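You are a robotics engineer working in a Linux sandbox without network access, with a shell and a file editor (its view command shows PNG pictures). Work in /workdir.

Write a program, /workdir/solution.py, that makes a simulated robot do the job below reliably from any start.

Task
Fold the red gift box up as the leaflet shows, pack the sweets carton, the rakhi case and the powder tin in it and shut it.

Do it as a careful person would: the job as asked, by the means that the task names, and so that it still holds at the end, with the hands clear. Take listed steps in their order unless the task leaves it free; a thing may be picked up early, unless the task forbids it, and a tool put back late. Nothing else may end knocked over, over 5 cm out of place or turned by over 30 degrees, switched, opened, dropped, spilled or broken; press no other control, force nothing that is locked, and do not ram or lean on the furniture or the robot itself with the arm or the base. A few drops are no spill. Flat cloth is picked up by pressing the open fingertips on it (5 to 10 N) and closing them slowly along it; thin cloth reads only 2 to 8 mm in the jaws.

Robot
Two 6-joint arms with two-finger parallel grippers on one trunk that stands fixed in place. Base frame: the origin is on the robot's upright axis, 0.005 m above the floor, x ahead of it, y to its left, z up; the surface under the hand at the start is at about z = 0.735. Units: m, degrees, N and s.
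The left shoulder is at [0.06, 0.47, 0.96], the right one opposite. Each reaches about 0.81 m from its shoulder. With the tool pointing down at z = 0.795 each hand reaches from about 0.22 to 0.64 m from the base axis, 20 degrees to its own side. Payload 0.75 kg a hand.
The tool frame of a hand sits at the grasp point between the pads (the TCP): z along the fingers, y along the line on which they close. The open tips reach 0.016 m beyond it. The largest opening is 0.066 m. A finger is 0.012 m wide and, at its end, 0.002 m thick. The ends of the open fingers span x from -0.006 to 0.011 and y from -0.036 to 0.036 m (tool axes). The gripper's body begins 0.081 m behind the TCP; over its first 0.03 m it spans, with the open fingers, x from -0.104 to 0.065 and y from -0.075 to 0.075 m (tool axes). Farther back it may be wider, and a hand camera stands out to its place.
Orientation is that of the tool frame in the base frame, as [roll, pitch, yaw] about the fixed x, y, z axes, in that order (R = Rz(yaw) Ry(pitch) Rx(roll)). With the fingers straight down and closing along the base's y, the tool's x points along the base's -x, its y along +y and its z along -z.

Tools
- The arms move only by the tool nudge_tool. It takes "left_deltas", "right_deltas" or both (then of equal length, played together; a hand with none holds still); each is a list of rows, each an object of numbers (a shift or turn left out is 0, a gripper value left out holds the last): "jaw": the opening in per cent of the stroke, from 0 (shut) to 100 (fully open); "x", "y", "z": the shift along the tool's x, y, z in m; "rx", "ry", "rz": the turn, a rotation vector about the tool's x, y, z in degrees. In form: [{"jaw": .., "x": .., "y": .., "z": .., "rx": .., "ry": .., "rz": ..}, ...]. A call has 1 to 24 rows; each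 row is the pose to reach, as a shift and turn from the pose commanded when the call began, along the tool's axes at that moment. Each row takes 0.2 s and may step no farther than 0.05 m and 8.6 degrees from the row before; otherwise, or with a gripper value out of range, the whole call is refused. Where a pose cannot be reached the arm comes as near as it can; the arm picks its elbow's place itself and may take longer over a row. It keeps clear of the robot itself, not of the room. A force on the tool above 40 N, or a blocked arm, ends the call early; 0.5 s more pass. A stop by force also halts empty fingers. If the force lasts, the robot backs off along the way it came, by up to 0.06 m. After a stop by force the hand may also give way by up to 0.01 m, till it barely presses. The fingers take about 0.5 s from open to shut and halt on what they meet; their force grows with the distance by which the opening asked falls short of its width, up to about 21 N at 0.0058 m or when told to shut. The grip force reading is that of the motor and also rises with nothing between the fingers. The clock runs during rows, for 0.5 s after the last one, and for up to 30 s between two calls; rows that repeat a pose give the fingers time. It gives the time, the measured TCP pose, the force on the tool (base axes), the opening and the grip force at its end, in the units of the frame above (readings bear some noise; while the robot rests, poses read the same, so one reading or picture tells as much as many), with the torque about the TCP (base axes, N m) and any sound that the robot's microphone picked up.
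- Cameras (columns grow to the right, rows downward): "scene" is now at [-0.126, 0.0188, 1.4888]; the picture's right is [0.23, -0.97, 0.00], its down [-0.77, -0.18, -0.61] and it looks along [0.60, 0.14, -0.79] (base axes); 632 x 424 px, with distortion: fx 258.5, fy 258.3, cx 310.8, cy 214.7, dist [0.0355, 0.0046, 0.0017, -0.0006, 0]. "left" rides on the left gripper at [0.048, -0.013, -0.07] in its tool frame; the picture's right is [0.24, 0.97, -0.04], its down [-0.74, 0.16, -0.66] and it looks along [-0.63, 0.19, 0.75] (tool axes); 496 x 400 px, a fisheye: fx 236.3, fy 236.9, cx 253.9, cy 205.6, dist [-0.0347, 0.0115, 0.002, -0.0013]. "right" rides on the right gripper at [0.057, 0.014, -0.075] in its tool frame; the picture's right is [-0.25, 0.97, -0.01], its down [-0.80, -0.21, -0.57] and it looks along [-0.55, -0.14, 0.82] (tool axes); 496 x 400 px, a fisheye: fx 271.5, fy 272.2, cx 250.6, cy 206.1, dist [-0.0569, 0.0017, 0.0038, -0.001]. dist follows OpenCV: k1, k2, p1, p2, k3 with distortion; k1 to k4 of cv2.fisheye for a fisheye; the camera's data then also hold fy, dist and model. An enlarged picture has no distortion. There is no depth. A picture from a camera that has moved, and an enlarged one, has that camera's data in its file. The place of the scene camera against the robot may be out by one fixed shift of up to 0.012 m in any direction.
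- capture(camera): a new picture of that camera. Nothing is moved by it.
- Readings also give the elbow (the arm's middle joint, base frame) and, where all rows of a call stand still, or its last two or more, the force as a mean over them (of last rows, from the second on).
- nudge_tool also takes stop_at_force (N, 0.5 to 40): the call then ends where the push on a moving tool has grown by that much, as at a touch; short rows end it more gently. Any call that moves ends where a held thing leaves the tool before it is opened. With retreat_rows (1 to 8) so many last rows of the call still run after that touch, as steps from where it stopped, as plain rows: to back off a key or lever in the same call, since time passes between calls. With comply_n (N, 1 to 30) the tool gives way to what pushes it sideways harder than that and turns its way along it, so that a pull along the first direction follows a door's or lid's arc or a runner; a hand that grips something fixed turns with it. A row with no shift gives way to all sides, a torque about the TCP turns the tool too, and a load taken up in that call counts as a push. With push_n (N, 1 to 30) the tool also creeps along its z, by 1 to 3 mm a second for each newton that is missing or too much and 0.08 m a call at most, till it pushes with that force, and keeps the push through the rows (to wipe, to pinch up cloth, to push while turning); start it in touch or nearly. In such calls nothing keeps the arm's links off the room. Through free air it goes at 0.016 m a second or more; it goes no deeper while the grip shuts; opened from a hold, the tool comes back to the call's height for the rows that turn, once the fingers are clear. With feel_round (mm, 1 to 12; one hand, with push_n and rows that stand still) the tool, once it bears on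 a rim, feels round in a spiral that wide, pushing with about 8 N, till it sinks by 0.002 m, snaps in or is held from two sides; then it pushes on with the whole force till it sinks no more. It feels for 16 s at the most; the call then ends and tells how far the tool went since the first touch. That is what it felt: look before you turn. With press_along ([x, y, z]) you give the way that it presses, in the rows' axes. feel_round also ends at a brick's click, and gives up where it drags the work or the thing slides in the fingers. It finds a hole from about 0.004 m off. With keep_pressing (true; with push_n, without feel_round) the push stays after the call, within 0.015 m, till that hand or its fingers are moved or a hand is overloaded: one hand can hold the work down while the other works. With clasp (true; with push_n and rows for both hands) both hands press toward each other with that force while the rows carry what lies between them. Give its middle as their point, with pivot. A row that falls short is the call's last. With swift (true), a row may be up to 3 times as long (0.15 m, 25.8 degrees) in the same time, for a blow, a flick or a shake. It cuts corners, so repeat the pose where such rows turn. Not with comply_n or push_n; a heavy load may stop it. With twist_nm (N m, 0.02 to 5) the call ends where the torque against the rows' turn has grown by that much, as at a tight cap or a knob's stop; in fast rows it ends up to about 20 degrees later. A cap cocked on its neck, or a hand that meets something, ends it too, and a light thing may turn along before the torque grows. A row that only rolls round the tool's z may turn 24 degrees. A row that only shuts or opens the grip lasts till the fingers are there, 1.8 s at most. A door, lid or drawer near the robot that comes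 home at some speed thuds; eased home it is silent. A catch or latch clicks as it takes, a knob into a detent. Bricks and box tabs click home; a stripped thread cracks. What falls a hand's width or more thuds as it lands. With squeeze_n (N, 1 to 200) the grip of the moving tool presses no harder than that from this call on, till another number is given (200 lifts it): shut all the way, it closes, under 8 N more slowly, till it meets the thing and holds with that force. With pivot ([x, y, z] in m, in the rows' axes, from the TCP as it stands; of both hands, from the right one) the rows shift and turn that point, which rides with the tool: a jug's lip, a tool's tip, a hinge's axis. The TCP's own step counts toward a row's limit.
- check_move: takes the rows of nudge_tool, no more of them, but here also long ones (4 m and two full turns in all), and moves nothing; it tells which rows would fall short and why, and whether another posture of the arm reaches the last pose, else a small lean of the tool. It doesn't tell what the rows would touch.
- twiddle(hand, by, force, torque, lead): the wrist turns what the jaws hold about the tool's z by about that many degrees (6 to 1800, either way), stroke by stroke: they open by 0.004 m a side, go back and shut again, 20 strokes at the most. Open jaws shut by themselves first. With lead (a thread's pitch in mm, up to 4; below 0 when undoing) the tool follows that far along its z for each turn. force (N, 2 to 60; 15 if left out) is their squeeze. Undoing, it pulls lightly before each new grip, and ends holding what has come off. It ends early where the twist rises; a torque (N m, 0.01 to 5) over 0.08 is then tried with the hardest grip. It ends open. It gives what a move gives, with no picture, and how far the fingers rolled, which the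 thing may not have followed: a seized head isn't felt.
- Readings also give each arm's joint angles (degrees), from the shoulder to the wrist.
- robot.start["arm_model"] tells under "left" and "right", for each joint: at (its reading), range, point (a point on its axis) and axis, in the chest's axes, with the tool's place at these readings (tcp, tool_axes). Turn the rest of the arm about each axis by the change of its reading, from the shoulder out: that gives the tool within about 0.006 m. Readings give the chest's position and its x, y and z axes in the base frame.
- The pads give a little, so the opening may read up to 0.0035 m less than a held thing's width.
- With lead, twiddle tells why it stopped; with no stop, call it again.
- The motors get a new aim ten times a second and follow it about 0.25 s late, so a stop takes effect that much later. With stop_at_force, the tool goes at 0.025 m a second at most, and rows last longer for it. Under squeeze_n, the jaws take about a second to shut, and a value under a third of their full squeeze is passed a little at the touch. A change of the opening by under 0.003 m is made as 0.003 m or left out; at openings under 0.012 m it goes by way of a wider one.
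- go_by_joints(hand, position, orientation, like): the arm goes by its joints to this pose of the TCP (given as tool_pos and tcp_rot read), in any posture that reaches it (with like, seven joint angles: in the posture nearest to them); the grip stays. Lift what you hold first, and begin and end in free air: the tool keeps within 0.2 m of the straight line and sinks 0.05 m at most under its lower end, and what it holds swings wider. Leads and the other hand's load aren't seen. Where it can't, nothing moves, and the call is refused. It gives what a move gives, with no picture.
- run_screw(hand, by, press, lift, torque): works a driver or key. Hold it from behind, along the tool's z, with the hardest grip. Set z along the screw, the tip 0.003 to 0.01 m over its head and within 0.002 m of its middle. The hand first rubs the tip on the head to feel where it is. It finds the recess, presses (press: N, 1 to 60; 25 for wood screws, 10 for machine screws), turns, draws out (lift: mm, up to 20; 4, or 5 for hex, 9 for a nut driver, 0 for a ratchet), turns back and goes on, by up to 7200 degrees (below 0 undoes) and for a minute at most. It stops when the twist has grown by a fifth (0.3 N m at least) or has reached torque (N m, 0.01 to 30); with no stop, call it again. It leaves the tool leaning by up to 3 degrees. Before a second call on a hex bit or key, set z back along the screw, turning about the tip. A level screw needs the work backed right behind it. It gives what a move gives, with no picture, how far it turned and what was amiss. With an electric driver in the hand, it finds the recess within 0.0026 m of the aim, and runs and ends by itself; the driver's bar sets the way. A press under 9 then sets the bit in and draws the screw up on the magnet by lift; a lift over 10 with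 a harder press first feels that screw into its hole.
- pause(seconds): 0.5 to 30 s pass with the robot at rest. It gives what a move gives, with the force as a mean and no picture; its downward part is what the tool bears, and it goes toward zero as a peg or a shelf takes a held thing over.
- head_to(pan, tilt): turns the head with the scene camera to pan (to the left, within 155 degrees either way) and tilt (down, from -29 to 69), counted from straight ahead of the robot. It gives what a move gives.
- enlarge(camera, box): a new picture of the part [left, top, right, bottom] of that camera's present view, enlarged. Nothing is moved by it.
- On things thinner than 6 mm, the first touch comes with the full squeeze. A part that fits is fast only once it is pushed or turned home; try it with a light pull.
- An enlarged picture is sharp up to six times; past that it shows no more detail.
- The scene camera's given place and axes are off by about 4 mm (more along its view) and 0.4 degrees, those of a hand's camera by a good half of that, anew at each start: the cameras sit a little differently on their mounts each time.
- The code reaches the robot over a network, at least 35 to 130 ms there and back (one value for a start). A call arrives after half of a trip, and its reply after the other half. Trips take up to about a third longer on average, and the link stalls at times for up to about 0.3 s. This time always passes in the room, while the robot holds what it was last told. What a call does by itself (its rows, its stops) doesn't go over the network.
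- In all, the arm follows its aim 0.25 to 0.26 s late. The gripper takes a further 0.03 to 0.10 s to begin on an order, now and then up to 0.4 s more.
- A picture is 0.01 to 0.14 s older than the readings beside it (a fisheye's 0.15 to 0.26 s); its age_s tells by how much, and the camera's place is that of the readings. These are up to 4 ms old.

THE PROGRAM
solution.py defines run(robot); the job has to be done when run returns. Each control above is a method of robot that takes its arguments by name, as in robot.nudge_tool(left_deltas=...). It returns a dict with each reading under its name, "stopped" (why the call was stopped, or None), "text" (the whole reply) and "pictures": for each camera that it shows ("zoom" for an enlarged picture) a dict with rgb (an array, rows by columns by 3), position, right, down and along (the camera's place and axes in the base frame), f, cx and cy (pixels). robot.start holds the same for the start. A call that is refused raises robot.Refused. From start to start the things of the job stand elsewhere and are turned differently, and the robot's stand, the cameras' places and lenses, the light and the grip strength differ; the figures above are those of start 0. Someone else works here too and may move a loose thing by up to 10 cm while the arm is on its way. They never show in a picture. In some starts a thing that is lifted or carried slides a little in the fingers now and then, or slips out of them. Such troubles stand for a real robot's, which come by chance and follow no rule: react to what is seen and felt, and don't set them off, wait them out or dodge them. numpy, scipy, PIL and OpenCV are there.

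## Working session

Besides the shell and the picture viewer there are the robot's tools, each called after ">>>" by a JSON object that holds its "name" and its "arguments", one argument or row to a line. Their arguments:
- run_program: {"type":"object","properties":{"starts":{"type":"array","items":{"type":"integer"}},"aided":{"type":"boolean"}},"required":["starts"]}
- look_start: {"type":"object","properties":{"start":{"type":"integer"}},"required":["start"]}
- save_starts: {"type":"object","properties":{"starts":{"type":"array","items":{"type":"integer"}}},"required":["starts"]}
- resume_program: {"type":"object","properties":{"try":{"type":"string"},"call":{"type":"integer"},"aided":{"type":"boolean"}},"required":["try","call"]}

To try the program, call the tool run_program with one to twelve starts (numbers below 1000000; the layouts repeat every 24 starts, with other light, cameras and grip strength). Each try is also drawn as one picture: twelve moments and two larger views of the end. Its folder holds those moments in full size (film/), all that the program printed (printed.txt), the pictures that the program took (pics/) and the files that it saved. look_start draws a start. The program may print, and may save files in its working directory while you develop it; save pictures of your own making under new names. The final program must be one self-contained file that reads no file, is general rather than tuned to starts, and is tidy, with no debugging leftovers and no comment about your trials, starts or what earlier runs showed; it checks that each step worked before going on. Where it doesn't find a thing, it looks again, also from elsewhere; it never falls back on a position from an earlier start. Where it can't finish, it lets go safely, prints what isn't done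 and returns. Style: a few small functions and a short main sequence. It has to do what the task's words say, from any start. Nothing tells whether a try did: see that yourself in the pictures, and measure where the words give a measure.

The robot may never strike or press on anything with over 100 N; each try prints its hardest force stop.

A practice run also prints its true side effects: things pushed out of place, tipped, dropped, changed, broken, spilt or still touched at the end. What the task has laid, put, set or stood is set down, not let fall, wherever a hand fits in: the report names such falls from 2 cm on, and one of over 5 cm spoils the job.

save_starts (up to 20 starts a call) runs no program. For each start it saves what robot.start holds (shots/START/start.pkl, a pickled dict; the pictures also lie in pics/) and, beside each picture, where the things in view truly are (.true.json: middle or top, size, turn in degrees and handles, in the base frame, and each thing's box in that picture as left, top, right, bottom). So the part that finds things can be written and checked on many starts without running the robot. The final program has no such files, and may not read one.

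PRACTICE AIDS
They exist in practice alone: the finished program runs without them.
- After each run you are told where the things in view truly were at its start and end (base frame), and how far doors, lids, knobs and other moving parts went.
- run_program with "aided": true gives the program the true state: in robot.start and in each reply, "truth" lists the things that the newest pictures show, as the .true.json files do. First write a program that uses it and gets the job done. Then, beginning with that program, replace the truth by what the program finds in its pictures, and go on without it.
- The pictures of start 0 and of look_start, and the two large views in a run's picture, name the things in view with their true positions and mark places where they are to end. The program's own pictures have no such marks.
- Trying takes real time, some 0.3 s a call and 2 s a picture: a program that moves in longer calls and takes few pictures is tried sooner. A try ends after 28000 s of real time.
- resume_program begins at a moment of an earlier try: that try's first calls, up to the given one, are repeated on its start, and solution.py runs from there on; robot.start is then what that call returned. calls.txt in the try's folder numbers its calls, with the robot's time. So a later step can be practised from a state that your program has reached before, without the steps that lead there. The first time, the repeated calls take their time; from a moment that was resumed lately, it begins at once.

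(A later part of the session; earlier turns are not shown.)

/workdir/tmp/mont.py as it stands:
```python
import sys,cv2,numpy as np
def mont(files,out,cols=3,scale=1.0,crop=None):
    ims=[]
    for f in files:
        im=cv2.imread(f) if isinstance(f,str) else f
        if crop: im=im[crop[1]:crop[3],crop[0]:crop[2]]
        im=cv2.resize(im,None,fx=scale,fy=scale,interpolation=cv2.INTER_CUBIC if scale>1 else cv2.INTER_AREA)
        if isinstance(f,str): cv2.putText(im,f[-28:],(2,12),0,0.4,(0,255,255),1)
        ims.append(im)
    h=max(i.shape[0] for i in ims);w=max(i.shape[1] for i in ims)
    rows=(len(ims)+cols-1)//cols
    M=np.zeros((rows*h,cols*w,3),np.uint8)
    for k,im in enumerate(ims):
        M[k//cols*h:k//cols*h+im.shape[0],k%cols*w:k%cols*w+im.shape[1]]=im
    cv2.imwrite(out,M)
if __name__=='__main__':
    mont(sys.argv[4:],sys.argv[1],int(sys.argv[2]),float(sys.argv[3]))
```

```bash
cd /workdir && cat src/b_vision.py; cat rs; cat dev/devtools.py
```

```text
# ---------------------------------------------------------------- seeing

DECK_EDGE, DECK_TOP = 186.0, 833.0
SEEN, FOUND = 0.5, 0.38


class View:
    """A picture with its camera and the arms' readings."""

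    def __init__(self, camera, picture, q, openings):
        self.camera, self.data, self.q, self.openings = camera, picture, dict(q), dict(openings)
        self.rgb = cv2.GaussianBlur(picture["rgb"].astype(np.float32), (0, 0), 0.7)
        self.red = np.clip(0.55 * np.percentile(redness(self.rgb), 98), 0.2, 0.3)
        self.votes = np.where(redness(self.rgb) > self.red, 1, -1 * (self.rgb.max(2) > 90))
        u, _, vt = np.linalg.svd(np.array([picture["right"], picture["down"], picture["along"]]).T)
        self.mount = pose(1000 * np.array(picture["position"]), u @ vt)
        if camera in HANDS:
            self.mount = inv(chain(camera, q[camera])[0]) @ self.mount

    def pixels(self, points):
        """Where points, given in the camera's axes, show."""
        x, y, z = np.moveaxis(points, -1, 0)
        model, k = self.data.get("model"), self.data.get("dist")
        if model == "fisheye":
            r = np.hypot(x, y) + 1e-9
            t = np.minimum(np.arctan2(r, z), 1.6)
            s = t * (1 + k[0] * t ** 2 + k[1] * t ** 4 + k[2] * t ** 6 + k[3] * t ** 8) / r
            a, b = x * s, y * s
        else:
            a, b = x / np.maximum(z, 1e-3), y / np.maximum(z, 1e-3)
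            if model:
                r = a * a + b * b
                s = 1 + k[0] * r + k[1] * r * r + k[4] * r ** 3
                a, b = a * s + 2 * k[2] * a * b + k[3] * (r + 2 * a * a), b * s + k[2] * (r + 2 * b * b) + 2 * k[3] * a * b
        return np.stack([self.data["f"] * a + self.data["cx"], self.data.get("fy", self.data["f"]) * b + self.data["cy"]], -1)

    def colours(self, pixels):
        return cv2.remap(self.rgb, pixels.astype(np.float32), None, cv2.INTER_LINEAR)


def redness(rgb):
    return (rgb[..., 0] - rgb[..., 1]) / (rgb[..., 0] + rgb[..., 1] + 10)


STATE = ["x", "y", "z", "pitch", "roll", "yaw"] + CREASES
BOX, FOLDS = slice(0, 6), slice(6, 20)
ERRORS = {"scene": slice(20, 26), "left": slice(26, 44), "right": slice(44, 62)}


def box_pose(x):
    """The box may be pitched up on its front edge or rolled up on its far edge."""
    return pose(x[:3], rot(Z * x[5])) @ about(75 * Y, -X * x[3]) @ about(91 * X, Y * x[4])


def true_tip(x, hand, q):
    errors = x[ERRORS[hand]]
    return arm_base(x, hand) @ chain(hand, q + errors[12:])[0]


def arm_base(x, hand):
    return pose(SHOULDER[hand]) @ offset(x[ERRORS[hand]][6:12]) @ pose(-SHOULDER[hand])


def camera_pose(x, view):
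    T = view.mount @ offset(x[ERRORS[view.camera]][:6])
    return true_tip(x, view.camera, view.q[view.camera]) @ T if view.camera in HANDS else T


def colours_at(x, view, points):
    return view.colours(view.pixels(apply(inv(camera_pose(x, view)), points)))


def grid(xs, ys, z=0.0):
    return np.stack(np.broadcast_arrays(np.asarray(xs, float)[:, None], ys, z), -1)


def edges_in_space(x):
    frames = panel_frames(box_pose(x), dict(zip(CREASES, x[FOLDS])))
    T = np.array(list(frames.values()))[EDGE_PANEL]
    return np.einsum("nij,nj->ni", T[:, :3, :3], EDGE_AT) + T[:, :3, 3], T[:, :3, :3], frames


def unhidden(x, view, points):
    """Which points the robot itself doesn't hide from a camera."""
    camera = camera_pose(x, view)
    eye = camera[:3, 3]
    rays, depth = unit(points - eye), norm(points - eye, axis=1)
    free = rays @ camera[:3, 2] > 0.55
    for hand in HANDS:
        centres, radii = arm_balls(hand, joints(hand, true_tip(x, hand, view.q[hand])), view.openings[hand])
        along, distance = rays @ (centres - eye).T, norm(centres - eye, axis=1)
        radii = radii + 1 + 0.012 * distance
        free &= ~((distance ** 2 - along ** 2 < radii ** 2) & (along > 0) & (along < depth[:, None]) & (distance > 1.3 * radii)).any(1)
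    if view.camera == "scene":
        free &= eye[0] + rays[:, 0] * (DECK_TOP - eye[2]) / rays[:, 2] > DECK_EDGE + 8
    return free


def edge_motion(x, view, free):
    """Pixels of all edge points and how they move with the free parts of the state."""
    points, back = edges_in_space(x)[0], inv(camera_pose(x, view))
    pixels = view.pixels(apply(back, points))
    J = np.zeros((len(points), 2, len(x)))
    for i in np.r_[BOX, FOLDS, ERRORS[view.camera]]:
        if free[i]:
            moved = x + 0.01 * (np.arange(len(x)) == i)
            seen = apply(back, edges_in_space(moved)[0]) if i < FOLDS.stop else apply(inv(camera_pose(moved, view)), points)
            J[:, :, i] = (view.pixels(seen) - pixels) / 0.01
    return J


def visible_edges(x, view):
    """Edge points that should show: number, pixel, outward normal, and whether no card lies behind them."""
    points, axes, frames = edges_in_space(x)
    camera = camera_pose(x, view)
    eye, back = camera[:3, 3], inv(camera)
    rays, depth = unit(points - eye), norm(points - eye, axis=1)
    along, face = np.einsum("nij,nj->ni", axes, EDGE_ALONG), axes[:, :, 2]
    out = unit(np.cross(along, rays)) * np.sign((rays * face).sum(1))[:, None]
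    aside = out * (1.2 + 2.5 * depth / view.data["f"])[:, None]
    behind_depth, behind = cast(frames, eye, unit(points + aside - eye))
    faces = np.array([T[:3, 2] for T in frames.values()])
    distinct = (behind < 0) | (abs((faces[behind] * face).sum(1)) < 0.85) & (behind_depth > depth - 15)
    index = np.flatnonzero(distinct & (cast(frames, eye, rays)[0] > depth - 4) & unhidden(x, view, points))
    points = (points + face * CARD / 2 * np.sign((out * face).sum(1))[:, None])[index]
    pixels = view.pixels(apply(back, points))
    normal = unit(view.pixels(apply(back, points + 0.1 * along[index])) - pixels)[:, ::-1] * [1, -1]
    normal *= np.sign(((view.pixels(apply(back, points + 0.1 * out[index])) - pixels) * normal).sum(1))[:, None]
    inside = ((pixels > 3) & (pixels < np.array(view.rgb.shape[1::-1]) - 4)).all(1)
    return index[inside], pixels[inside], normal[inside], behind[index][inside] < 0


def edge_strength(view, pixels, normal, outline, reach):
    """How much each place along the normals looks like an edge of the card; 1 is just enough."""
    steps = np.arange(-reach - 3, reach + 3.01, 0.5)
    rgb = view.colours(pixels[:, None] + normal[:, None] * steps[:, None])
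    red, light = redness(rgb), np.log(rgb.sum(2) + 30)
    against_table = (red[:, 4:-8] - red[:, 8:-4]) / 0.05
    against_card = abs(light[:, 4:-8] - light[:, 8:-4]) / 0.06 * (red[:, 12:] > view.red)
    strength = np.where(outline[:, None], against_table, against_card)
    return steps[6:-6], strength * (red[:, 3:-9] > view.red) * (rgb[:, 12:].max(2) > 25)


def find_edges(x, view, reach):
    """Edge points found within reach pixels of their expected place: number, normal and distance."""
    index, pixels, normal, outline = visible_edges(x, view)
    if not len(index):
        return index, normal, np.zeros(0), index
    steps, strength = edge_strength(view, pixels, normal, outline, reach)
    peak = (strength[:, 1:-1] >= strength[:, :-2]) & (strength[:, 1:-1] >= strength[:, 2:]) & (strength[:, 1:-1] > 1)
    k = (peak * np.minimum(strength, 3 + 0.1 * strength)[:, 1:-1] / (1 + (steps[1:-1] / reach) ** 2)).argmax(1) + 1
    a, b, c = (strength[np.arange(len(k)), k + i] for i in (-1, 0, 1))
    found = peak.any(1)
    return index[found], normal[found], (steps[k] + 0.25 * (a - c) / np.minimum(a - 2 * b + c, -1e-6))[found], index


def covered_red(x, view):
    """By how many pixels the red ones in the box's silhouette outnumber the others, but for those as dark as the robot."""
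    back, mask = inv(camera_pose(x, view)), np.zeros(view.votes.shape, np.uint8)
    for name, T in panel_frames(back @ box_pose(x), dict(zip(CREASES, x[FOLDS]))).items():
        cv2.fillConvexPoly(mask, np.int32(view.pixels(apply(T, PANELS[name][1])).round()), 1)
    return view.votes[mask > 0].sum()


def evidence(x, views):
    """How well the views, first the head's, bear a state out: what shows counts for it, what is missing against it."""
    edges = [find_edges(x, view, 4) for view in views]
    return covered_red(x, views[0]) / 300 + sum(len(found) - 0.45 * len(expected) for found, _, _, expected in edges)


def sweep(*names, **fixed):
    """All the ways in which some creases may stand."""
    return [dict(zip(names, angles), **fixed) for angles in product(range(90, -4, -3 * len(names))[::-1], repeat=len(names))]


def with_angles(x, angles):
    return np.array([angles.get(name, value) for name, value in zip_longest(STATE, x)])


def likeliest(x, options, views):
    """Options for some creases' angles, in the order in which the views bear them out."""
    return sorted(options, key=lambda option: -evidence(with_angles(x, option), views))


def locate(x, view, turns, reach):
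    """The state with the box moved and turned to where its silhouette best covers red."""
    eye, half, cell = camera_pose(x, view)[:3, 3], 380, 4
    steps = np.arange(-half - reach, half + reach, cell)
    red = np.clip(redness(colours_at(x, view, x[:3] + grid(steps, steps))), 0.1, 0.4)
    matches = []
    for turn in turns:
        mask = np.zeros((2 * half // cell,) * 2, np.float32)
        for name, T in panel_frames(box_pose(x) @ pose(R=rot(Z * turn)), dict(zip(CREASES, x[FOLDS]))).items():
            rays = apply(T, PANELS[name][1]) - eye
            shadow = eye + rays * (x[2] - eye[2]) / rays[:, 2:] - x[:3]
            cv2.fillConvexPoly(mask, np.round((shadow[:, 1::-1] + half) / cell).astype(np.int32), 1)
        band = cv2.dilate(mask, np.ones((11, 11))) - mask
        _, score, _, (j, i) = cv2.minMaxLoc(cv2.matchTemplate(red, mask / mask.sum() - band / band.sum(), cv2.TM_CCORR))
        matches.append((score, i * cell - reach, j * cell - reach, turn))
    moved = x.copy()
    moved[[0, 1, 5]] += max(matches)[1:]
    return moved


class Belief:
    """Mean and covariance of the box's pose, its creases' angles and the errors of the cameras and the arms."""

    def __init__(self):
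        arm = [2, 2, 2, 0.25, 0.25, 0.25, 3, 3, 3, 0.4, 0.4, 0.4, 0.5, 0.6, 0.6, 3, 2.5, 3]
        self.x = np.r_[450, 0, 735, np.zeros(59)]
        self.cov = np.diag(np.square([30, 30, 10, 0.01, 0.01, 5] + [0.01] * 14 + [7, 7, 8, 0.4, 0.4, 0.4] + arm + arm))

    @property
    def box(self):
        return pose(self.x[:3], rot(Z * self.x[5]))

    @property
    def frames(self):
        return panel_frames(box_pose(self.x), self.angles)

    @property
    def angles(self):
        return dict(zip(CREASES, self.x[FOLDS]))

    def expect(self, name, angle, spread):
        i = STATE.index(name)
        self.x[i], self.cov[i], self.cov[:, i] = angle, 0, 0
        self.cov[i, i] = spread ** 2

    def loosen(self, shift, turn, hands=()):
        """Allow for the box having slid, its creases having crept and some arms having taken another posture."""
        self.cov[[0, 1, 5], [0, 1, 5]] += np.square([shift, shift, turn])
        self.cov[FOLDS, FOLDS] += 0.3 * np.diag(self.x[FOLDS] > 5)
        for hand in hands:
            i = np.r_[ERRORS[hand]][6:]
            self.cov[i, i] += np.square([0.3] * 3 + [0.02] * 3 + [0.05, 0.05, 0.05, 0.15, 0.15, 0.15])

    def fit(self, views, reaches, start=None):
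        """The state that best explains the views, its covariance, and the share of expected edges that were found."""
        x = (self.x if start is None else start).copy()
        prior, free = inv(self.cov), np.diag(self.cov) > 0.011 ** 2
        motions = [edge_motion(x, view, free) for view in views]
        for reach in reaches:
            found = [find_edges(x, view, reach) for view in views]
            J = np.concatenate([np.einsum("nk,nkp->np", f[1], motion[f[0]]) for f, motion in zip(found, motions)])
            miss, step = np.concatenate([f[2] for f in found]), np.zeros(len(x))
            for scale in np.maximum(0.5, reach * np.array([0.6, 0.4, 0.25, 0.15, 0.15])):
                weight = 1 / (1 + ((miss - J @ step) / scale) ** 2) ** 2 / (3 * scale) ** 2
                information = prior + J.T @ (J * weight[:, None])
                step = np.linalg.solve(information, prior @ (self.x - x) + J.T @ (weight * miss))
            x += step
            if abs(step).max() > 3:
                motions = [edge_motion(x, view, free) for view in views]
        return x, inv(information), (abs(miss - J @ step) < 1.2).sum() / (sum(len(f[3]) for f in found) + 5)

    def update(self, views, doubts=(), enough=SEEN):
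        """Take in new views; returns the share of edges found. A doubt is a crease that may stand anyhow, or a list of options."""
        start = self.fit(views[:1], (30, 15, 8, 4))[0]
        x, cov, share = self.fit(views, (24, 16, 10, 5, 3, 2), start)
        for doubt in doubts:
            options = likeliest(x, sweep(doubt) if doubt in CREASES else doubt, views)
            for option in options[:1 + len(options) // 64]:
                if abs(with_angles(x, option) - x).max() > 4:
                    guess = deepcopy(self)
                    for name, angle in option.items():
                        guess.expect(name, angle, 8)
                    fitted = guess.fit(views, (16, 10, 5, 3, 2), with_angles(x, option))
                    if evidence(fitted[0], views) > evidence(x, views) + 3:
                        self.x, self.cov, (x, cov, share) = guess.x, guess.cov, fitted
        if share > enough:
            self.x, self.cov = x, cov
        return share


#!/bin/bash
# rs run state step [laststep] [tries]  |  rs - [laststep] [tries]
if [ "$1" = "-" ]; then l="RESUME,LASTSTEP,TRIES=None,${2:-99},${3:-1}"; else l="RESUME,LASTSTEP,TRIES=('$1',$2,$3),${4:-99},${5:-1}"; fi
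sed -i "1s/.*/$l/" dev/e1.py; ./mk dev/e1.py
import pickle,time,traceback
np.set_printoptions(precision=1,suppress=True,linewidth=200)
TN={'front wall':'front','wall top':'rim','inner wall':'inner','back wall':'back','lid':'lid','lid flap':'flap'}
for a,b in(('left','far'),('right','near')):
    for c,d in(('side','side'),('front ear','front ear'),('back ear','back ear'),('lid wing','wing')): TN[a+' '+c]=b+' '+d
def log(*a):
    with open('log.txt','a') as f: print(*a,file=f)
def truth_of(r):
    A={TN[t['name'][13:]]:t['now'] for t in r.get('truth',[]) if t['name'][13:] in TN}
    b=[t for t in r.get('truth',[]) if t['name']=='red gift box']
    return A,(b and (*[round(1000*c) for c in b[0]['centre']],round(wrap(b[0]['yaw']+180)),b[0]['tilt']))
def overlay(x,v):
    im=np.ascontiguousarray(v.data['rgb'][...,::-1]);i,px,n,o=visible_edges(x,v)
    for p,k in zip(px,o): im[int(round(p[1])),int(round(p[0]))]=(255,0,0) if k else (0,255,0)
    return im
class Spy:
    def __init__(s,r): s.r=r;s.start=r.start;s.Refused=r.Refused;s.last=r.start;s.n=0
    def __getattr__(s,k):
        def f(**a):
            s.n+=1;s.last=r=getattr(s.r,k)(**a)
            for l in r['text'].split('\n'):
                if any(w in l for w in('sound','heard','click','thud','short','stopp','microph')): log('  !!',s.n,l[:160])
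            return r
        return f
def slim(v): return {k:w for k,w in v.__dict__.items() if k!='rgb'}
def fat(d): return View(d['camera'],d['data'],d['q'],d['openings'])
def save(rig,tag=''):
    d={k:v for k,v in rig.__dict__.items() if k not in('robot','belief','wide','blocks','reply')}
    pickle.dump(d|{'x':rig.belief.x,'cov':rig.belief.cov,'w':rig.wide and slim(rig.wide),'b':{k:(b.frame,b.size) for k,b in rig.blocks.items()}},open('state%d.pkl'%rig.robot.n,'wb'))
    if tag: log('== saved',rig.robot.n,tag,'t=%.0f'%rig.reply['time_s'])
def load(robot,path):
    rig=Rig(Spy(robot));d=pickle.load(open(path,'rb'));rig.belief.x=d.pop('x');rig.belief.cov=d.pop('cov');rig.wide=fat(d.pop('w'));rig.blocks={k:Block(*b) for k,b in d.pop('b',{}).items()};rig.__dict__.update(d)
    rig.robot.n=int(path.split('state')[-1][:-4]);return rig
def fing(rig,h='right'):
    T=inv(rig.belief.box)@rig.tip(h);j=rig.opening(h);p=apply(T,[(0,j/2,0),(0,-j/2,0)])
    return '%s %s w%.1f F%.1f %s'%(p[0],p[1],j,rig.reply[h+'_grasp_force'],np.round(rig.reply[h+'_force']).astype(int))
def tr(rig,tag,cam,*names):
    rig.overview() if cam=='scene' else rig.view(cam)
    A,b=truth_of(rig.robot.last);log('  ',rig.robot.n,tag,{k:round(A[k]) for k in CREASES if k in A and (k in names or names==('',))},b)
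_look,_view,_update=Rig.look,Rig.view,Belief.update
TRUTHS,SHARES,LAST=[],[],{}
def view2(rig,*a):
    v=_view(rig,*a);v.truth=rig.robot.last.get('truth',[]);v.x=rig.belief.x.copy();v.cov=rig.belief.cov.astype('f4');TRUTHS.append(truth_of(rig.robot.last))
    d=slim(v);d['data']=dict(d['data'],rgb=cv2.imencode('.png',d['data']['rgb'])[1]);pickle.dump(d,open('v%03d.pkl'%rig.robot.n,'wb'));return v
def update2(b,*a):
    s=_update(b,*a);SHARES.append(round(float(s),2));return s
def look2(rig,*cams,**k):
    TRUTHS.clear();SHARES.clear();bel=rig.belief
    try: return _look(rig,*cams,**k)
    finally:
        A={};b=None
        for a,bb in TRUTHS: A.update(a);b=bb or b
        show=[n for n,v in bel.angles.items() if abs(v-LAST.get(n,0))>3 or abs(A.get(n,v)-v)>4];LAST.update({n:bel.angles[n] for n in show})
        save(rig);log('   look',rig.robot.n,*SHARES,bel.x[[0,1,5]],b or '',' '.join('%s %.0f/%s'%(n,bel.angles[n],A.get(n,'?')) for n in show))
Rig.look,Rig.view,Belief.update=look2,view2,update2
_send0=Rig.send
def send0(rig,h,rows,**k):
    d=dict(h=h,cmd=rows[-1][0],aim=rig.aim[h].copy(),push=rig.push[h].copy(),heading=rig.heading[h].copy(),bias=rig.bias[h].copy(),prev=rows[-2][0] if len(rows)>1 else rig.command[h],fn=[f.name for f in traceback.extract_stack()[-7:-1]])
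    try: _send0(rig,h,rows,**k)
    finally:
        with open('moves.pkl','ab') as f: pickle.dump(d|dict(n=rig.robot.n,q=rig.q(h),r={k[len(h)+1:]:v for k,v in rig.reply.items() if k.startswith(h)}),f)
Rig.send=send0
```

```bash
cd /workdir && ls runs/102_start500 runs/102_start500/pics; cat solution.py | tail -30; cat runs/102_start500/printed.txt | head -20; cat dev/e1.py; cat tmp/trace101.py | tail -60
```

```text
runs/102_start500:
calls.txt
film
film.png
pics
printed.txt
solution.py

runs/102_start500/pics:
701_zoom.json
701_zoom.png
702_right.json
702_right.png
703_left.json
703_left.png
    r=_grip(rig,h,w,*a);c=traceback.extract_stack()[-2].name
    if w==0 or c in('latch','lock_front'): log(' grip',c,h[0],w,fing(rig,h))
    if c in('latch','lock_front'): tr(rig,'',h,'front','rim','inner')
    return r
def gifts(rig): return ' '.join('%s%s%.0f/%s'%(t['name'][0],apply(inv(rig.belief.box),1000*np.array(t['centre'])).round().astype(int),wrap(t['yaw']-rig.belief.x[5]),t.get('tilt')) for t in rig.robot.last.get('truth',[]) if t['name'] in GIFTS)
_fa=find_again
def find_again(rig,n):
    try: _fa(rig,n)
    finally: log('  found',rig.robot.n,n[0],apply(inv(rig.belief.box),rig.blocks[n].frame[:3,3]).round(),'true',gifts(rig))
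def slide(rig,g,*a): log(' slide',g[:2,3],'%.0f'%bearing(g[:3,0]));_slide(rig,g,*a)
def wait2(rig,t): _wait(rig,t);log(' wait',fing(rig));tr(rig,'peak','scene',*[n for n,c in zip(CREASES,np.diag(rig.belief.cov)[FOLDS]) if c>30])
Rig.grip,Rig.wait=grip2,wait2
TRACE={}
_send=Rig.send
def send2(rig,h,*a,**k):
    _send(rig,h,*a,**k);st=[f for f in traceback.extract_stack() if f.name not in('send2','send0','move','follow','travel','withdraw')][-1]
    if st.name in TRACE: log(' .',h[0],fing(rig,h));tr(rig,'','scene',*TRACE[st.name]);save(rig)
Rig.send=send2
def run(robot):
    rig=load(robot,'/workdir/runs/%s/state%d.pkl'%RESUME[:2]) if RESUME else Rig(Spy(robot))
    with suppress(StopIteration):
        for k,(w,step,creases) in list(enumerate(STEPS))[RESUME[2] if RESUME else 0:LASTSTEP+1]:
            if c:=attempt(rig,step,creases): print('stopped',w,c);return
            save(rig,'next step %d'%(k+1))
        let_go(rig);tr(rig,'end','scene','')
def run(robot):
    A={}
    for r in robot.enlarge(camera='scene',box=[235,150,385,250]),robot.capture(camera='right'),robot.capture(camera='left'):
        a,b=truth_of(r);A.update(a);print(b)
    print(A)
(388, -175, 738, 7, 0)
(388, -175, 738, 7, 0)
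(388, -175, 738, 7, 0)
{'near front ear': 89.6, 'far wing': 87.8, 'flap': 97.6, 'lid': 71.7, 'near wing': 88.8, 'rim': 93.1, 'far front ear': 89.6, 'near side': 89.6, 'front': 89.4, 'inner': 86.1, 'far side': 89.5}
RESUME,LASTSTEP,TRIES=None,0,1
_let,_grip,_slide,_wait=let_go,Rig.grip,slide,Rig.wait
def let_go(rig):
    import sys
    e=sys.exc_info()
    if e[1]:
        log('MISHAP',e[1],[f.name for f in traceback.extract_tb(e[2])][1:]);MIS.extend([1]*(not any(w in str(traceback.extract_tb(e[2])) for w in('rock_side','move_gift'))));save(rig,'mishap')
        if len(MIS)>=TRIES: tr(rig,'end','scene','');raise StopIteration
    _let(rig)
MIS=[]
def grip2(rig,h,w,*a):
    r=_grip(rig,h,w,*a);c=traceback.extract_stack()[-2].name
    if w==0 or c in('latch','lock_front'): log(' grip',c,h[0],w,fing(rig,h))
    if c in('latch','lock_front'): tr(rig,'',h,'front','rim','inner')
    return r
def gifts(rig): return ' '.join('%s%s%.0f/%s'%(t['name'][0],apply(inv(rig.belief.box),1000*np.array(t['centre'])).round().astype(int),wrap(t['yaw']-rig.belief.x[5]),t.get('tilt')) for t in rig.robot.last.get('truth',[]) if t['name'] in GIFTS)
_fa=find_again
def find_again(rig,n):
    try: _fa(rig,n)
    finally: log('  found',rig.robot.n,n[0],apply(inv(rig.belief.box),rig.blocks[n].frame[:3,3]).round(),'true',gifts(rig))
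def slide(rig,g,*a): log(' slide',g[:2,3],'%.0f'%bearing(g[:3,0]));_slide(rig,g,*a)
def wait2(rig,t): _wait(rig,t);log(' wait',fing(rig));tr(rig,'peak','scene',*[n for n,c in zip(CREASES,np.diag(rig.belief.cov)[FOLDS]) if c>30])
Rig.grip,Rig.wait=grip2,wait2
TRACE={}
_send=Rig.send
def send2(rig,h,*a,**k):
    _send(rig,h,*a,**k);st=[f for f in traceback.extract_stack() if f.name not in('send2','send0','move','follow','travel','withdraw')][-1]
    if st.name in TRACE: log(' .',h[0],fing(rig,h));tr(rig,'','scene',*TRACE[st.name]);save(rig)
Rig.send=send2
def run(robot):
    rig=load(robot,'/workdir/runs/%s/state%d.pkl'%RESUME[:2]) if RESUME else Rig(Spy(robot))
    with suppress(StopIteration):
        for k,(w,step,creases) in list(enumerate(STEPS))[RESUME[2] if RESUME else 0:LASTSTEP+1]:
            if c:=attempt(rig,step,creases): print('stopped',w,c);return
            save(rig,'next step %d'%(k+1))
        let_go(rig);tr(rig,'end','scene','')
    TRUTHS.clear();SHARES.clear();bel=rig.belief
    try: return _look(rig,*cams,**k)
    finally:
        A={};b=None
        for a,bb in TRUTHS: A.update(a);b=bb or b
        show=[n for n,v in bel.angles.items() if abs(v-LAST.get(n,0))>3 or abs(A.get(n,v)-v)>4];LAST.update({n:bel.angles[n] for n in show})
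        save(rig);log('   look',rig.robot.n,*SHARES,bel.x[[0,1,5]],b or '',' '.join('%s %.0f/%s'%(n,bel.angles[n],A.get(n,'?')) for n in show))
Rig.look,Rig.view,Belief.update=look2,view2,update2
_send0=Rig.send
def send0(rig,h,rows,**k):
    d=dict(h=h,cmd=rows[-1][0],aim=rig.aim[h].copy(),push=rig.push[h].copy(),heading=rig.heading[h].copy(),bias=rig.bias[h].copy(),prev=rows[-2][0] if len(rows)>1 else rig.command[h],fn=[f.name for f in traceback.extract_stack()[-7:-1]])
    try: _send0(rig,h,rows,**k)
    finally:
        with open('moves.pkl','ab') as f: pickle.dump(d|dict(n=rig.robot.n,q=rig.q(h),r={k[len(h)+1:]:v for k,v in rig.reply.items() if k.startswith(h)}),f)
Rig.send=send0
RESUME,LASTSTEP,TRIES=None,99,2
_let,_grip,_slide,_wait=let_go,Rig.grip,slide,Rig.wait
def let_go(rig):
    import sys
    e=sys.exc_info()
    if e[1]:
        log('MISHAP',e[1],[f.name for f in traceback.extract_tb(e[2])][1:]);MIS.extend([1]*(not any(w in str(traceback.extract_tb(e[2])) for w in('rock_side','move_gift'))));save(rig,'mishap')
        if len(MIS)>=TRIES: tr(rig,'end','scene','');raise StopIteration
    _let(rig)
MIS=[]
def grip2(rig,h,w,*a):
    r=_grip(rig,h,w,*a);c=traceback.extract_stack()[-2].name
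    if w==0 or c in('latch','lock_front'): log(' grip',c,h[0],w,fing(rig,h))
    if c in('latch','lock_front'): tr(rig,'',h,'front','rim','inner')
    return r
def gifts(rig): return ' '.join('%s%s%.0f/%s'%(t['name'][0],apply(inv(rig.belief.box),1000*np.array(t['centre'])).round().astype(int),wrap(t['yaw']-rig.belief.x[5]),t.get('tilt')) for t in rig.robot.last.get('truth',[]) if t['name'] in GIFTS)
_fa=find_again
def find_again(rig,n):
    try: _fa(rig,n)
    finally: log('  found',rig.robot.n,n[0],apply(inv(rig.belief.box),rig.blocks[n].frame[:3,3]).round(),'true',gifts(rig))
def slide(rig,g,*a): log(' slide',g[:2,3],'%.0f'%bearing(g[:3,0]));_slide(rig,g,*a)
def wait2(rig,t): _wait(rig,t);log(' wait',fing(rig));tr(rig,'peak','scene',*[n for n,c in zip(CREASES,np.diag(rig.belief.cov)[FOLDS]) if c>30])
Rig.grip,Rig.wait=grip2,wait2
TRACE={}
_send=Rig.send
def send2(rig,h,*a,**k):
    _send(rig,h,*a,**k);st=[f for f in traceback.extract_stack() if f.name not in('send2','send0','move','follow','travel','withdraw')][-1]
    if st.name in TRACE: log(' .',h[0],fing(rig,h));tr(rig,'','scene',*TRACE[st.name]);save(rig)
Rig.send=send2
def run(robot):
    rig=load(robot,'/workdir/runs/%s/state%d.pkl'%RESUME[:2]) if RESUME else Rig(Spy(robot))
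    with suppress(StopIteration):
        for k,(w,step,creases) in list(enumerate(STEPS))[RESUME[2] if RESUME else 0:LASTSTEP+1]:
            if c:=attempt(rig,step,creases): print('stopped',w,c);return
            save(rig,'next step %d'%(k+1))
        let_go(rig);tr(rig,'end','scene','')
_follow=follow
def follow(rig,hand,*path,**k):
    c=traceback.extract_stack()[-2].name
    if c=='tuck':
        for T in path:
            _follow(rig,hand,T,**k);log(' .',hand[0],fing(rig,hand),'lag%.0f'%rig.lag(hand));tr(rig,'','scene','back','lid','flap','far wing','near wing','far side','near side','front')
    else:
        _follow(rig,hand,*path,**k)
        if c in('pitch','raise_back'): log(' .',hand[0],fing(rig,hand));tr(rig,'','scene','back','lid','flap','front');save(rig)
```

```bash
cd /workdir && sed -n 1,110p src/a_geom.py; sed -n 636,700p runs/100_start500/calls.txt | cut -c1-150
```

```text
"""Fold the red gift box, pack three gifts in it and shut it.

Lengths are in millimetres and angles in degrees, except where the robot is called.
Box frame: origin on the table under the middle of the box's floor, y toward the front wall, z up.
A hand's pose is that of the point between its fingertips.
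"""
from collections import namedtuple
from contextlib import suppress
from copy import deepcopy
from functools import partial
from itertools import product, zip_longest

import cv2
import numpy as np
from numpy.linalg import inv, norm
from scipy.ndimage import map_coordinates
from scipy.optimize import minimize
from scipy.spatial.transform import Rotation

# ---------------------------------------------------------------- geometry

X, Y, Z = np.eye(3)
DOWN = np.diag([-1.0, 1.0, -1.0])


def rot(vector):
    return cv2.Rodrigues(np.radians(np.asarray(vector, float)))[0]


def rotvec(R):
    return Rotation.from_matrix(R[:3, :3]).as_rotvec(degrees=True)


def pose(p=(0, 0, 0), R=np.eye(3)):
    T = np.eye(4)
    T[:3, :3], T[:3, 3] = R, p
    return T


def offset(six):
    return pose(six[:3], rot(six[3:]))


def about(point, vector):
    R = rot(vector)
    return pose(point - R @ point, R)


def apply(T, points):
    return np.asarray(points, float) @ T[:3, :3].T + T[:3, 3]


def unit(v):
    return v / (norm(v, axis=-1, keepdims=True) + 1e-12)


def blend(A, B, t):
    return pose(A[:3, 3] + t * (B - A)[:3, 3], A[:3, :3] @ rot(t * rotvec(A[:3, :3].T @ B[:3, :3])))


def wrap(angle, period=360):
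    return (angle + period / 2) % period - period / 2


class Block:
    """A cuboid that stands on its frame's origin."""

    def __init__(self, frame, size):
        self.frame, self.size = frame, np.array(size, float)

    def footprint(self):
        return apply(self.frame, list(product((-0.5, 0.5), (-0.5, 0.5), [0])) * self.size)

    def distance(self, points, axes=3):
        """Signed distance from points; with two axes, that from its footprint."""
        gaps = (abs((points - self.frame[:3, 3]) @ self.frame[:3, :3] - Z * self.size / 2) - self.size / 2)[..., :axes]
        return norm(np.maximum(gaps, 0), axis=-1) + np.minimum(gaps.max(-1), 0)

    def clearance(self, points):
        """How far some points keep from it, or how far they would shove it aside."""
        over = apply(inv(self.frame), points)[:, 2] > self.size[2] + 5
        return np.where(over, self.distance(points), self.distance(points, 2)).min()


# ---------------------------------------------------------------- the arms

HANDS = ("left", "right")
OTHER = {"left": "right", "right": "left"}
SHOULDER = {"left": np.array([60.0, 470, 960]), "right": np.array([60.0, -470, 960])}
UPPER_ARM, FOREARM, ELBOW_BEND = 305.9, 300.0, 11.23
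WRIST_TO_TIP, TCP_TO_TIP = np.array([2.6, 0, 215.7]), np.array([2.6, 0, 16.0])


def nearer_hand(point):
    return min(HANDS, key=lambda hand: norm(point - SHOULDER[hand]))


def chain(hand, q):
    """Fingertip pose, elbow, wrist and joint axes at the joint angles q."""
    waist = rot(Z * q[0])
    elbow = SHOULDER[hand] + UPPER_ARM * waist @ rot(Y * (q[1] + ELBOW_BEND))[:, 2]
    forearm = waist @ rot(Y * (q[1] + q[2])) @ rot(Z * q[3])
    wrist = elbow + FOREARM * forearm[:, 2]
    R = forearm @ rot(Y * q[4]) @ rot(Z * q[5])
    axes = np.array([Z, waist[:, 1], waist[:, 1], forearm[:, 2], forearm[:, 1], R[:, 2]])
    return pose(wrist + R @ WRIST_TO_TIP, R), elbow, wrist, axes


def joints(hand, T):
    """Joint angles for a fingertip pose, elbow up and wrist bent down; the arm stretches toward one too far off."""
636 1158.0 s nudge_tool
637 1158.8 s nudge_tool
638 1160.4 s nudge_tool
639 1161.1 s nudge_tool
640 1166.5 s nudge_tool
641 1171.9 s nudge_tool
642 1175.3 s nudge_tool
643 1177.0 s nudge_tool
644 1179.6 s nudge_tool
645 1181.2 s nudge_tool
646 1184.9 s nudge_tool
647 1187.9 s nudge_tool
648 1188.0 s enlarge
649 1188.0 s capture
650 1194.7 s nudge_tool
651 1195.9 s nudge_tool
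652 1199.8 s nudge_tool
653 1200.6 s go_by_joints
654 1200.7 s enlarge
655 1210.0 s nudge_tool
656 1210.0 s enlarge
657 1210.1 s capture
658 1225.6 s nudge_tool
659 1231.2 s nudge_tool
660 1232.1 s nudge_tool
661 1232.2 s enlarge
662 1232.2 s capture
663 1233.9 s nudge_tool
664 1235.2 s nudge_tool
665 1237.0 s nudge_tool
666 1238.8 s nudge_tool
667 1240.3 s nudge_tool
668 1240.4 s enlarge
669 1240.5 s capture
670 1245.3 s nudge_tool
671 1249.9 s nudge_tool
672 1249.9 s enlarge
673 1250.0 s capture
674 1251.6 s nudge_tool
675 1252.9 s nudge_tool
676 1254.7 s nudge_tool
677 1256.9 s nudge_tool
678 1258.3 s nudge_tool
679 1258.3 s enlarge
680 1258.4 s capture
681 1263.0 s nudge_tool
682 1264.1 s nudge_tool
683 1264.2 s enlarge
684 1264.2 s capture
685 1268.6 s nudge_tool
686 1272.1 s nudge_tool
687 1272.2 s enlarge
688 1272.3 s capture
689 1273.5 s nudge_tool
690 1274.9 s nudge_tool
691 1275.6 s nudge_tool
692 1281.0 s nudge_tool
693 1287.0 s nudge_tool
694 1287.9 s nudge_tool
695 1289.9 s nudge_tool
696 1291.2 s nudge_tool
697 1292.4 s nudge_tool
698 1296.4 s nudge_tool
699 1297.2 s go_by_joints
700 1298.4 s nudge_tool
```

```bash
cd /workdir && python3 tmp/mont.py tmp/m.png 2 1.6 runs/102_start500/pics/701_zoom.png runs/102_start500/pics/702_right.png runs/102_start500/pics/703_left.png; sed -n 110,228p src/a_geom.py
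```

```text
    """Joint angles for a fingertip pose, elbow up and wrist bent down; the arm stretches toward one too far off."""
    d = T[:3, 3] - T[:3, :3] @ WRIST_TO_TIP - SHOULDER[hand]
    reach = min(norm(d), UPPER_ARM + FOREARM - 0.01)
    waist, slope = np.degrees([np.arctan2(d[1], d[0]), np.arccos(d[2] / norm(d))])
    upper, fore = (np.degrees(np.arccos((a * a + reach * reach - b * b) / (2 * a * reach)))
                   for a, b in ((UPPER_ARM, FOREARM), (FOREARM, UPPER_ARM)))
    M = (rot(Z * waist) @ rot(Y * (slope + fore))).T @ T[:3, :3]
    wrist = np.degrees([np.arctan2(M[1, 2], M[0, 2]), np.arccos(min(M[2, 2], 1)), np.arctan2(M[2, 1], -M[2, 0])])
    return np.array([waist, slope - upper - ELBOW_BEND, upper + fore + ELBOW_BEND, *wrist])


def sag_and_friction(hand, q, push=(0, 0, 0)):
    """How far each joint gives under the arm's weight and the fingertips' push, and how far it trails its command."""
    T, elbow, wrist, axes = chain(hand, q)
    gripper = 0.1 * T[:3, 2] + 0.007 * T[:3, 0]
    forearm = gripper + 1.75e-3 * (wrist - elbow)
    arm = forearm + 3.04e-3 * (elbow - SHOULDER[hand])
    load = (np.cross(Z, [arm, arm, forearm, gripper, gripper, gripper]) * axes).sum(1)
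    torque = np.cross(axes, T[:3, 3] - np.array([SHOULDER[hand]] * 2 + [elbow] + [wrist] * 3)) @ push / 1000
    sag = load * [0, 1.02, 0.98, 4.18, 1.58, 0] - torque * [0.25, 0.19, 0.2, 0.45, 0.45, 1.0]
    return sag, [0.12, 0.19, 0.42, 0.12, 0.17, 0.13] + abs(sag) * [0, 0.59, 0, 0.39, 0, 0]


def hand_balls():
    """Balls (x, y, z, radius, side of the jaw) that fill a shut hand, in the axes of its fingertips."""
    finger = [(0, 0.7 * r, -2.7 * r, r) for r in (2, 3, 4.5)]
    finger += [(s * x, y, z, r) for s in (-1, 1) for x, y, z, r in
               ((4, 1, -3, 1.7), (5, 2, -8, 2.7), (6, 4, -15, 4), (7, 6, -23, 5.5), (9, 8.5, -33, 7.5),
                (11, 12, -46, 10), (16, 14.5, -61, 12), (16, 16, -77, 13))]
    balls = [(x, side * y, z, r, side) for side in (-1, 1) for x, y, z, r in finger]
    balls += [(0, y, -108, 26, 0) for y in (-58, -30, 0, 30, 58)]
    balls += [(0, 0, z, 38, 0) for z in (-145, -180, -215)]
    return np.array(balls + [(50, 0, -95, 25, 0), (-85, 0, -137, 34, 0), (-50, 0, -143, 22, 0)], float)


HAND_BALLS = hand_balls()


def arm_balls(hand, q, opening):
    """Centres and radii of balls that fill an arm."""
    T, elbow, wrist, _ = chain(hand, q)
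    links = np.r_[np.linspace(wrist, elbow, 9)[1:], np.linspace(elbow, SHOULDER[hand], 7)[1:], [SHOULDER[hand] - 90 * Z]]
    return (np.r_[apply(T, HAND_BALLS[:, :3] + HAND_BALLS[:, 4:] * Y * opening / 2), links],
            np.r_[HAND_BALLS[:, 3], [36] * 5, [55] * 3, [45] * 6, 100])


# ---------------------------------------------------------------- the box

CARD = 1.5


def box_panels():
    """name: (parent, outline in the flat blank); an outline's first edge is the crease to its parent."""
    def strip(y0, y1, w0, w1):
        return [(-w0, y0), (w0, y0), (w1, y1), (-w1, y1)]

    panels = {"floor": (None, strip(-74.5, 74.5, 91, 91)),
              "front": ("floor", strip(74.5, 126.5, 91, 91)),
              "rim": ("front", strip(126.5, 131.4, 88.6, 88.6)),
              "inner": ("rim", strip(131.4, 182.3, 88.6, 85.9)),
              "back": ("floor", strip(-74.5, -126.5, 91, 91)),
              "lid": ("back", strip(-126.5, -269, 87.3, 87.3)),
              "flap": ("lid", strip(-269, -313.3, 83.2, 71.5))}
    for side, s in (("far", 1), ("near", -1)):
        for name, parent, outline in (
                ("side", "floor", [(91, -72.3), (91, 72.3), (142.9, 72.3), (142.9, -72.3)]),
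                ("front ear", side + " side", [(92.5, 72.3), (141.5, 72.3), (141.5, 112), (131.4, 132.2), (92.5, 132.2)]),
                ("back ear", side + " side", [(92.5, -72.3), (141.5, -72.3), (141.5, -109.2), (131.6, -129.1), (92.5, -129.1)]),
                ("wing", "lid", [(87.3, -264), (87.3, -129.5), (97, -133), (106.4, -139.4), (120.6, -157.5), (132.4, -181),
                                 (132.4, -246.5)])):
            panels[f"{side} {name}"] = (parent, [(s * x, y) for x, y in outline])
    return {name: (parent, anticlockwise(np.c_[outline, [CARD / 2] * len(outline)]))
            for name, (parent, outline) in panels.items()}


def anticlockwise(corners):
    turning = np.cross(corners[1] - corners[0], corners[2] - corners[1])[2]
    return corners if turning > 0 else np.roll(corners[::-1], 2, axis=0)


PANELS = box_panels()
CREASES = list(PANELS)[1:]


def panel_frames(box, angles):
    """For each panel, the motion that takes it from the flat blank to its place."""
    frames = {"floor": box}
    for name in CREASES:
        parent, corners = PANELS[name]
        frames[name] = frames[parent] @ about(corners[0], unit(corners[1] - corners[0]) * angles.get(name, 0))
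    return frames


def edge_points(step=4.0):
    """Points along all panels' edges: place, direction and number of the panel."""
    rows = [(*(a + unit(b - a) * t), *unit(b - a), k)
            for k, (_, corners) in enumerate(PANELS.values())
            for a, b in zip(corners, np.roll(corners, -1, axis=0)) for t in np.arange(3, norm(b - a) - 2, step)]
    rows = np.array(rows)
    return rows[:, :3], rows[:, 3:6], rows[:, 6].astype(int)


EDGE_AT, EDGE_ALONG, EDGE_PANEL = edge_points()


def cast(frames, origin, rays):
    """Distance to the first panel along each ray and that panel's number (-1 for none)."""
    depth, hit = np.full(len(rays), np.inf), np.full(len(rays), -1)
    for k, (name, (_, corners)) in enumerate(PANELS.items()):
        back = inv(frames[name])
        o, d = apply(back, origin), rays @ back[:3, :3].T
        t = (CARD / 2 - o[2]) / (d[:, 2] + 1e-12)
        inward = np.cross(Z, unit(np.roll(corners, -1, axis=0) - corners))
        inside = ((o + t[:, None] * d) @ inward.T > (corners * inward).sum(1) - 0.8).all(1)
        first = inside & (t > 0) & (t < depth)
        depth[first], hit[first] = t[first], k
    return depth, hit
```

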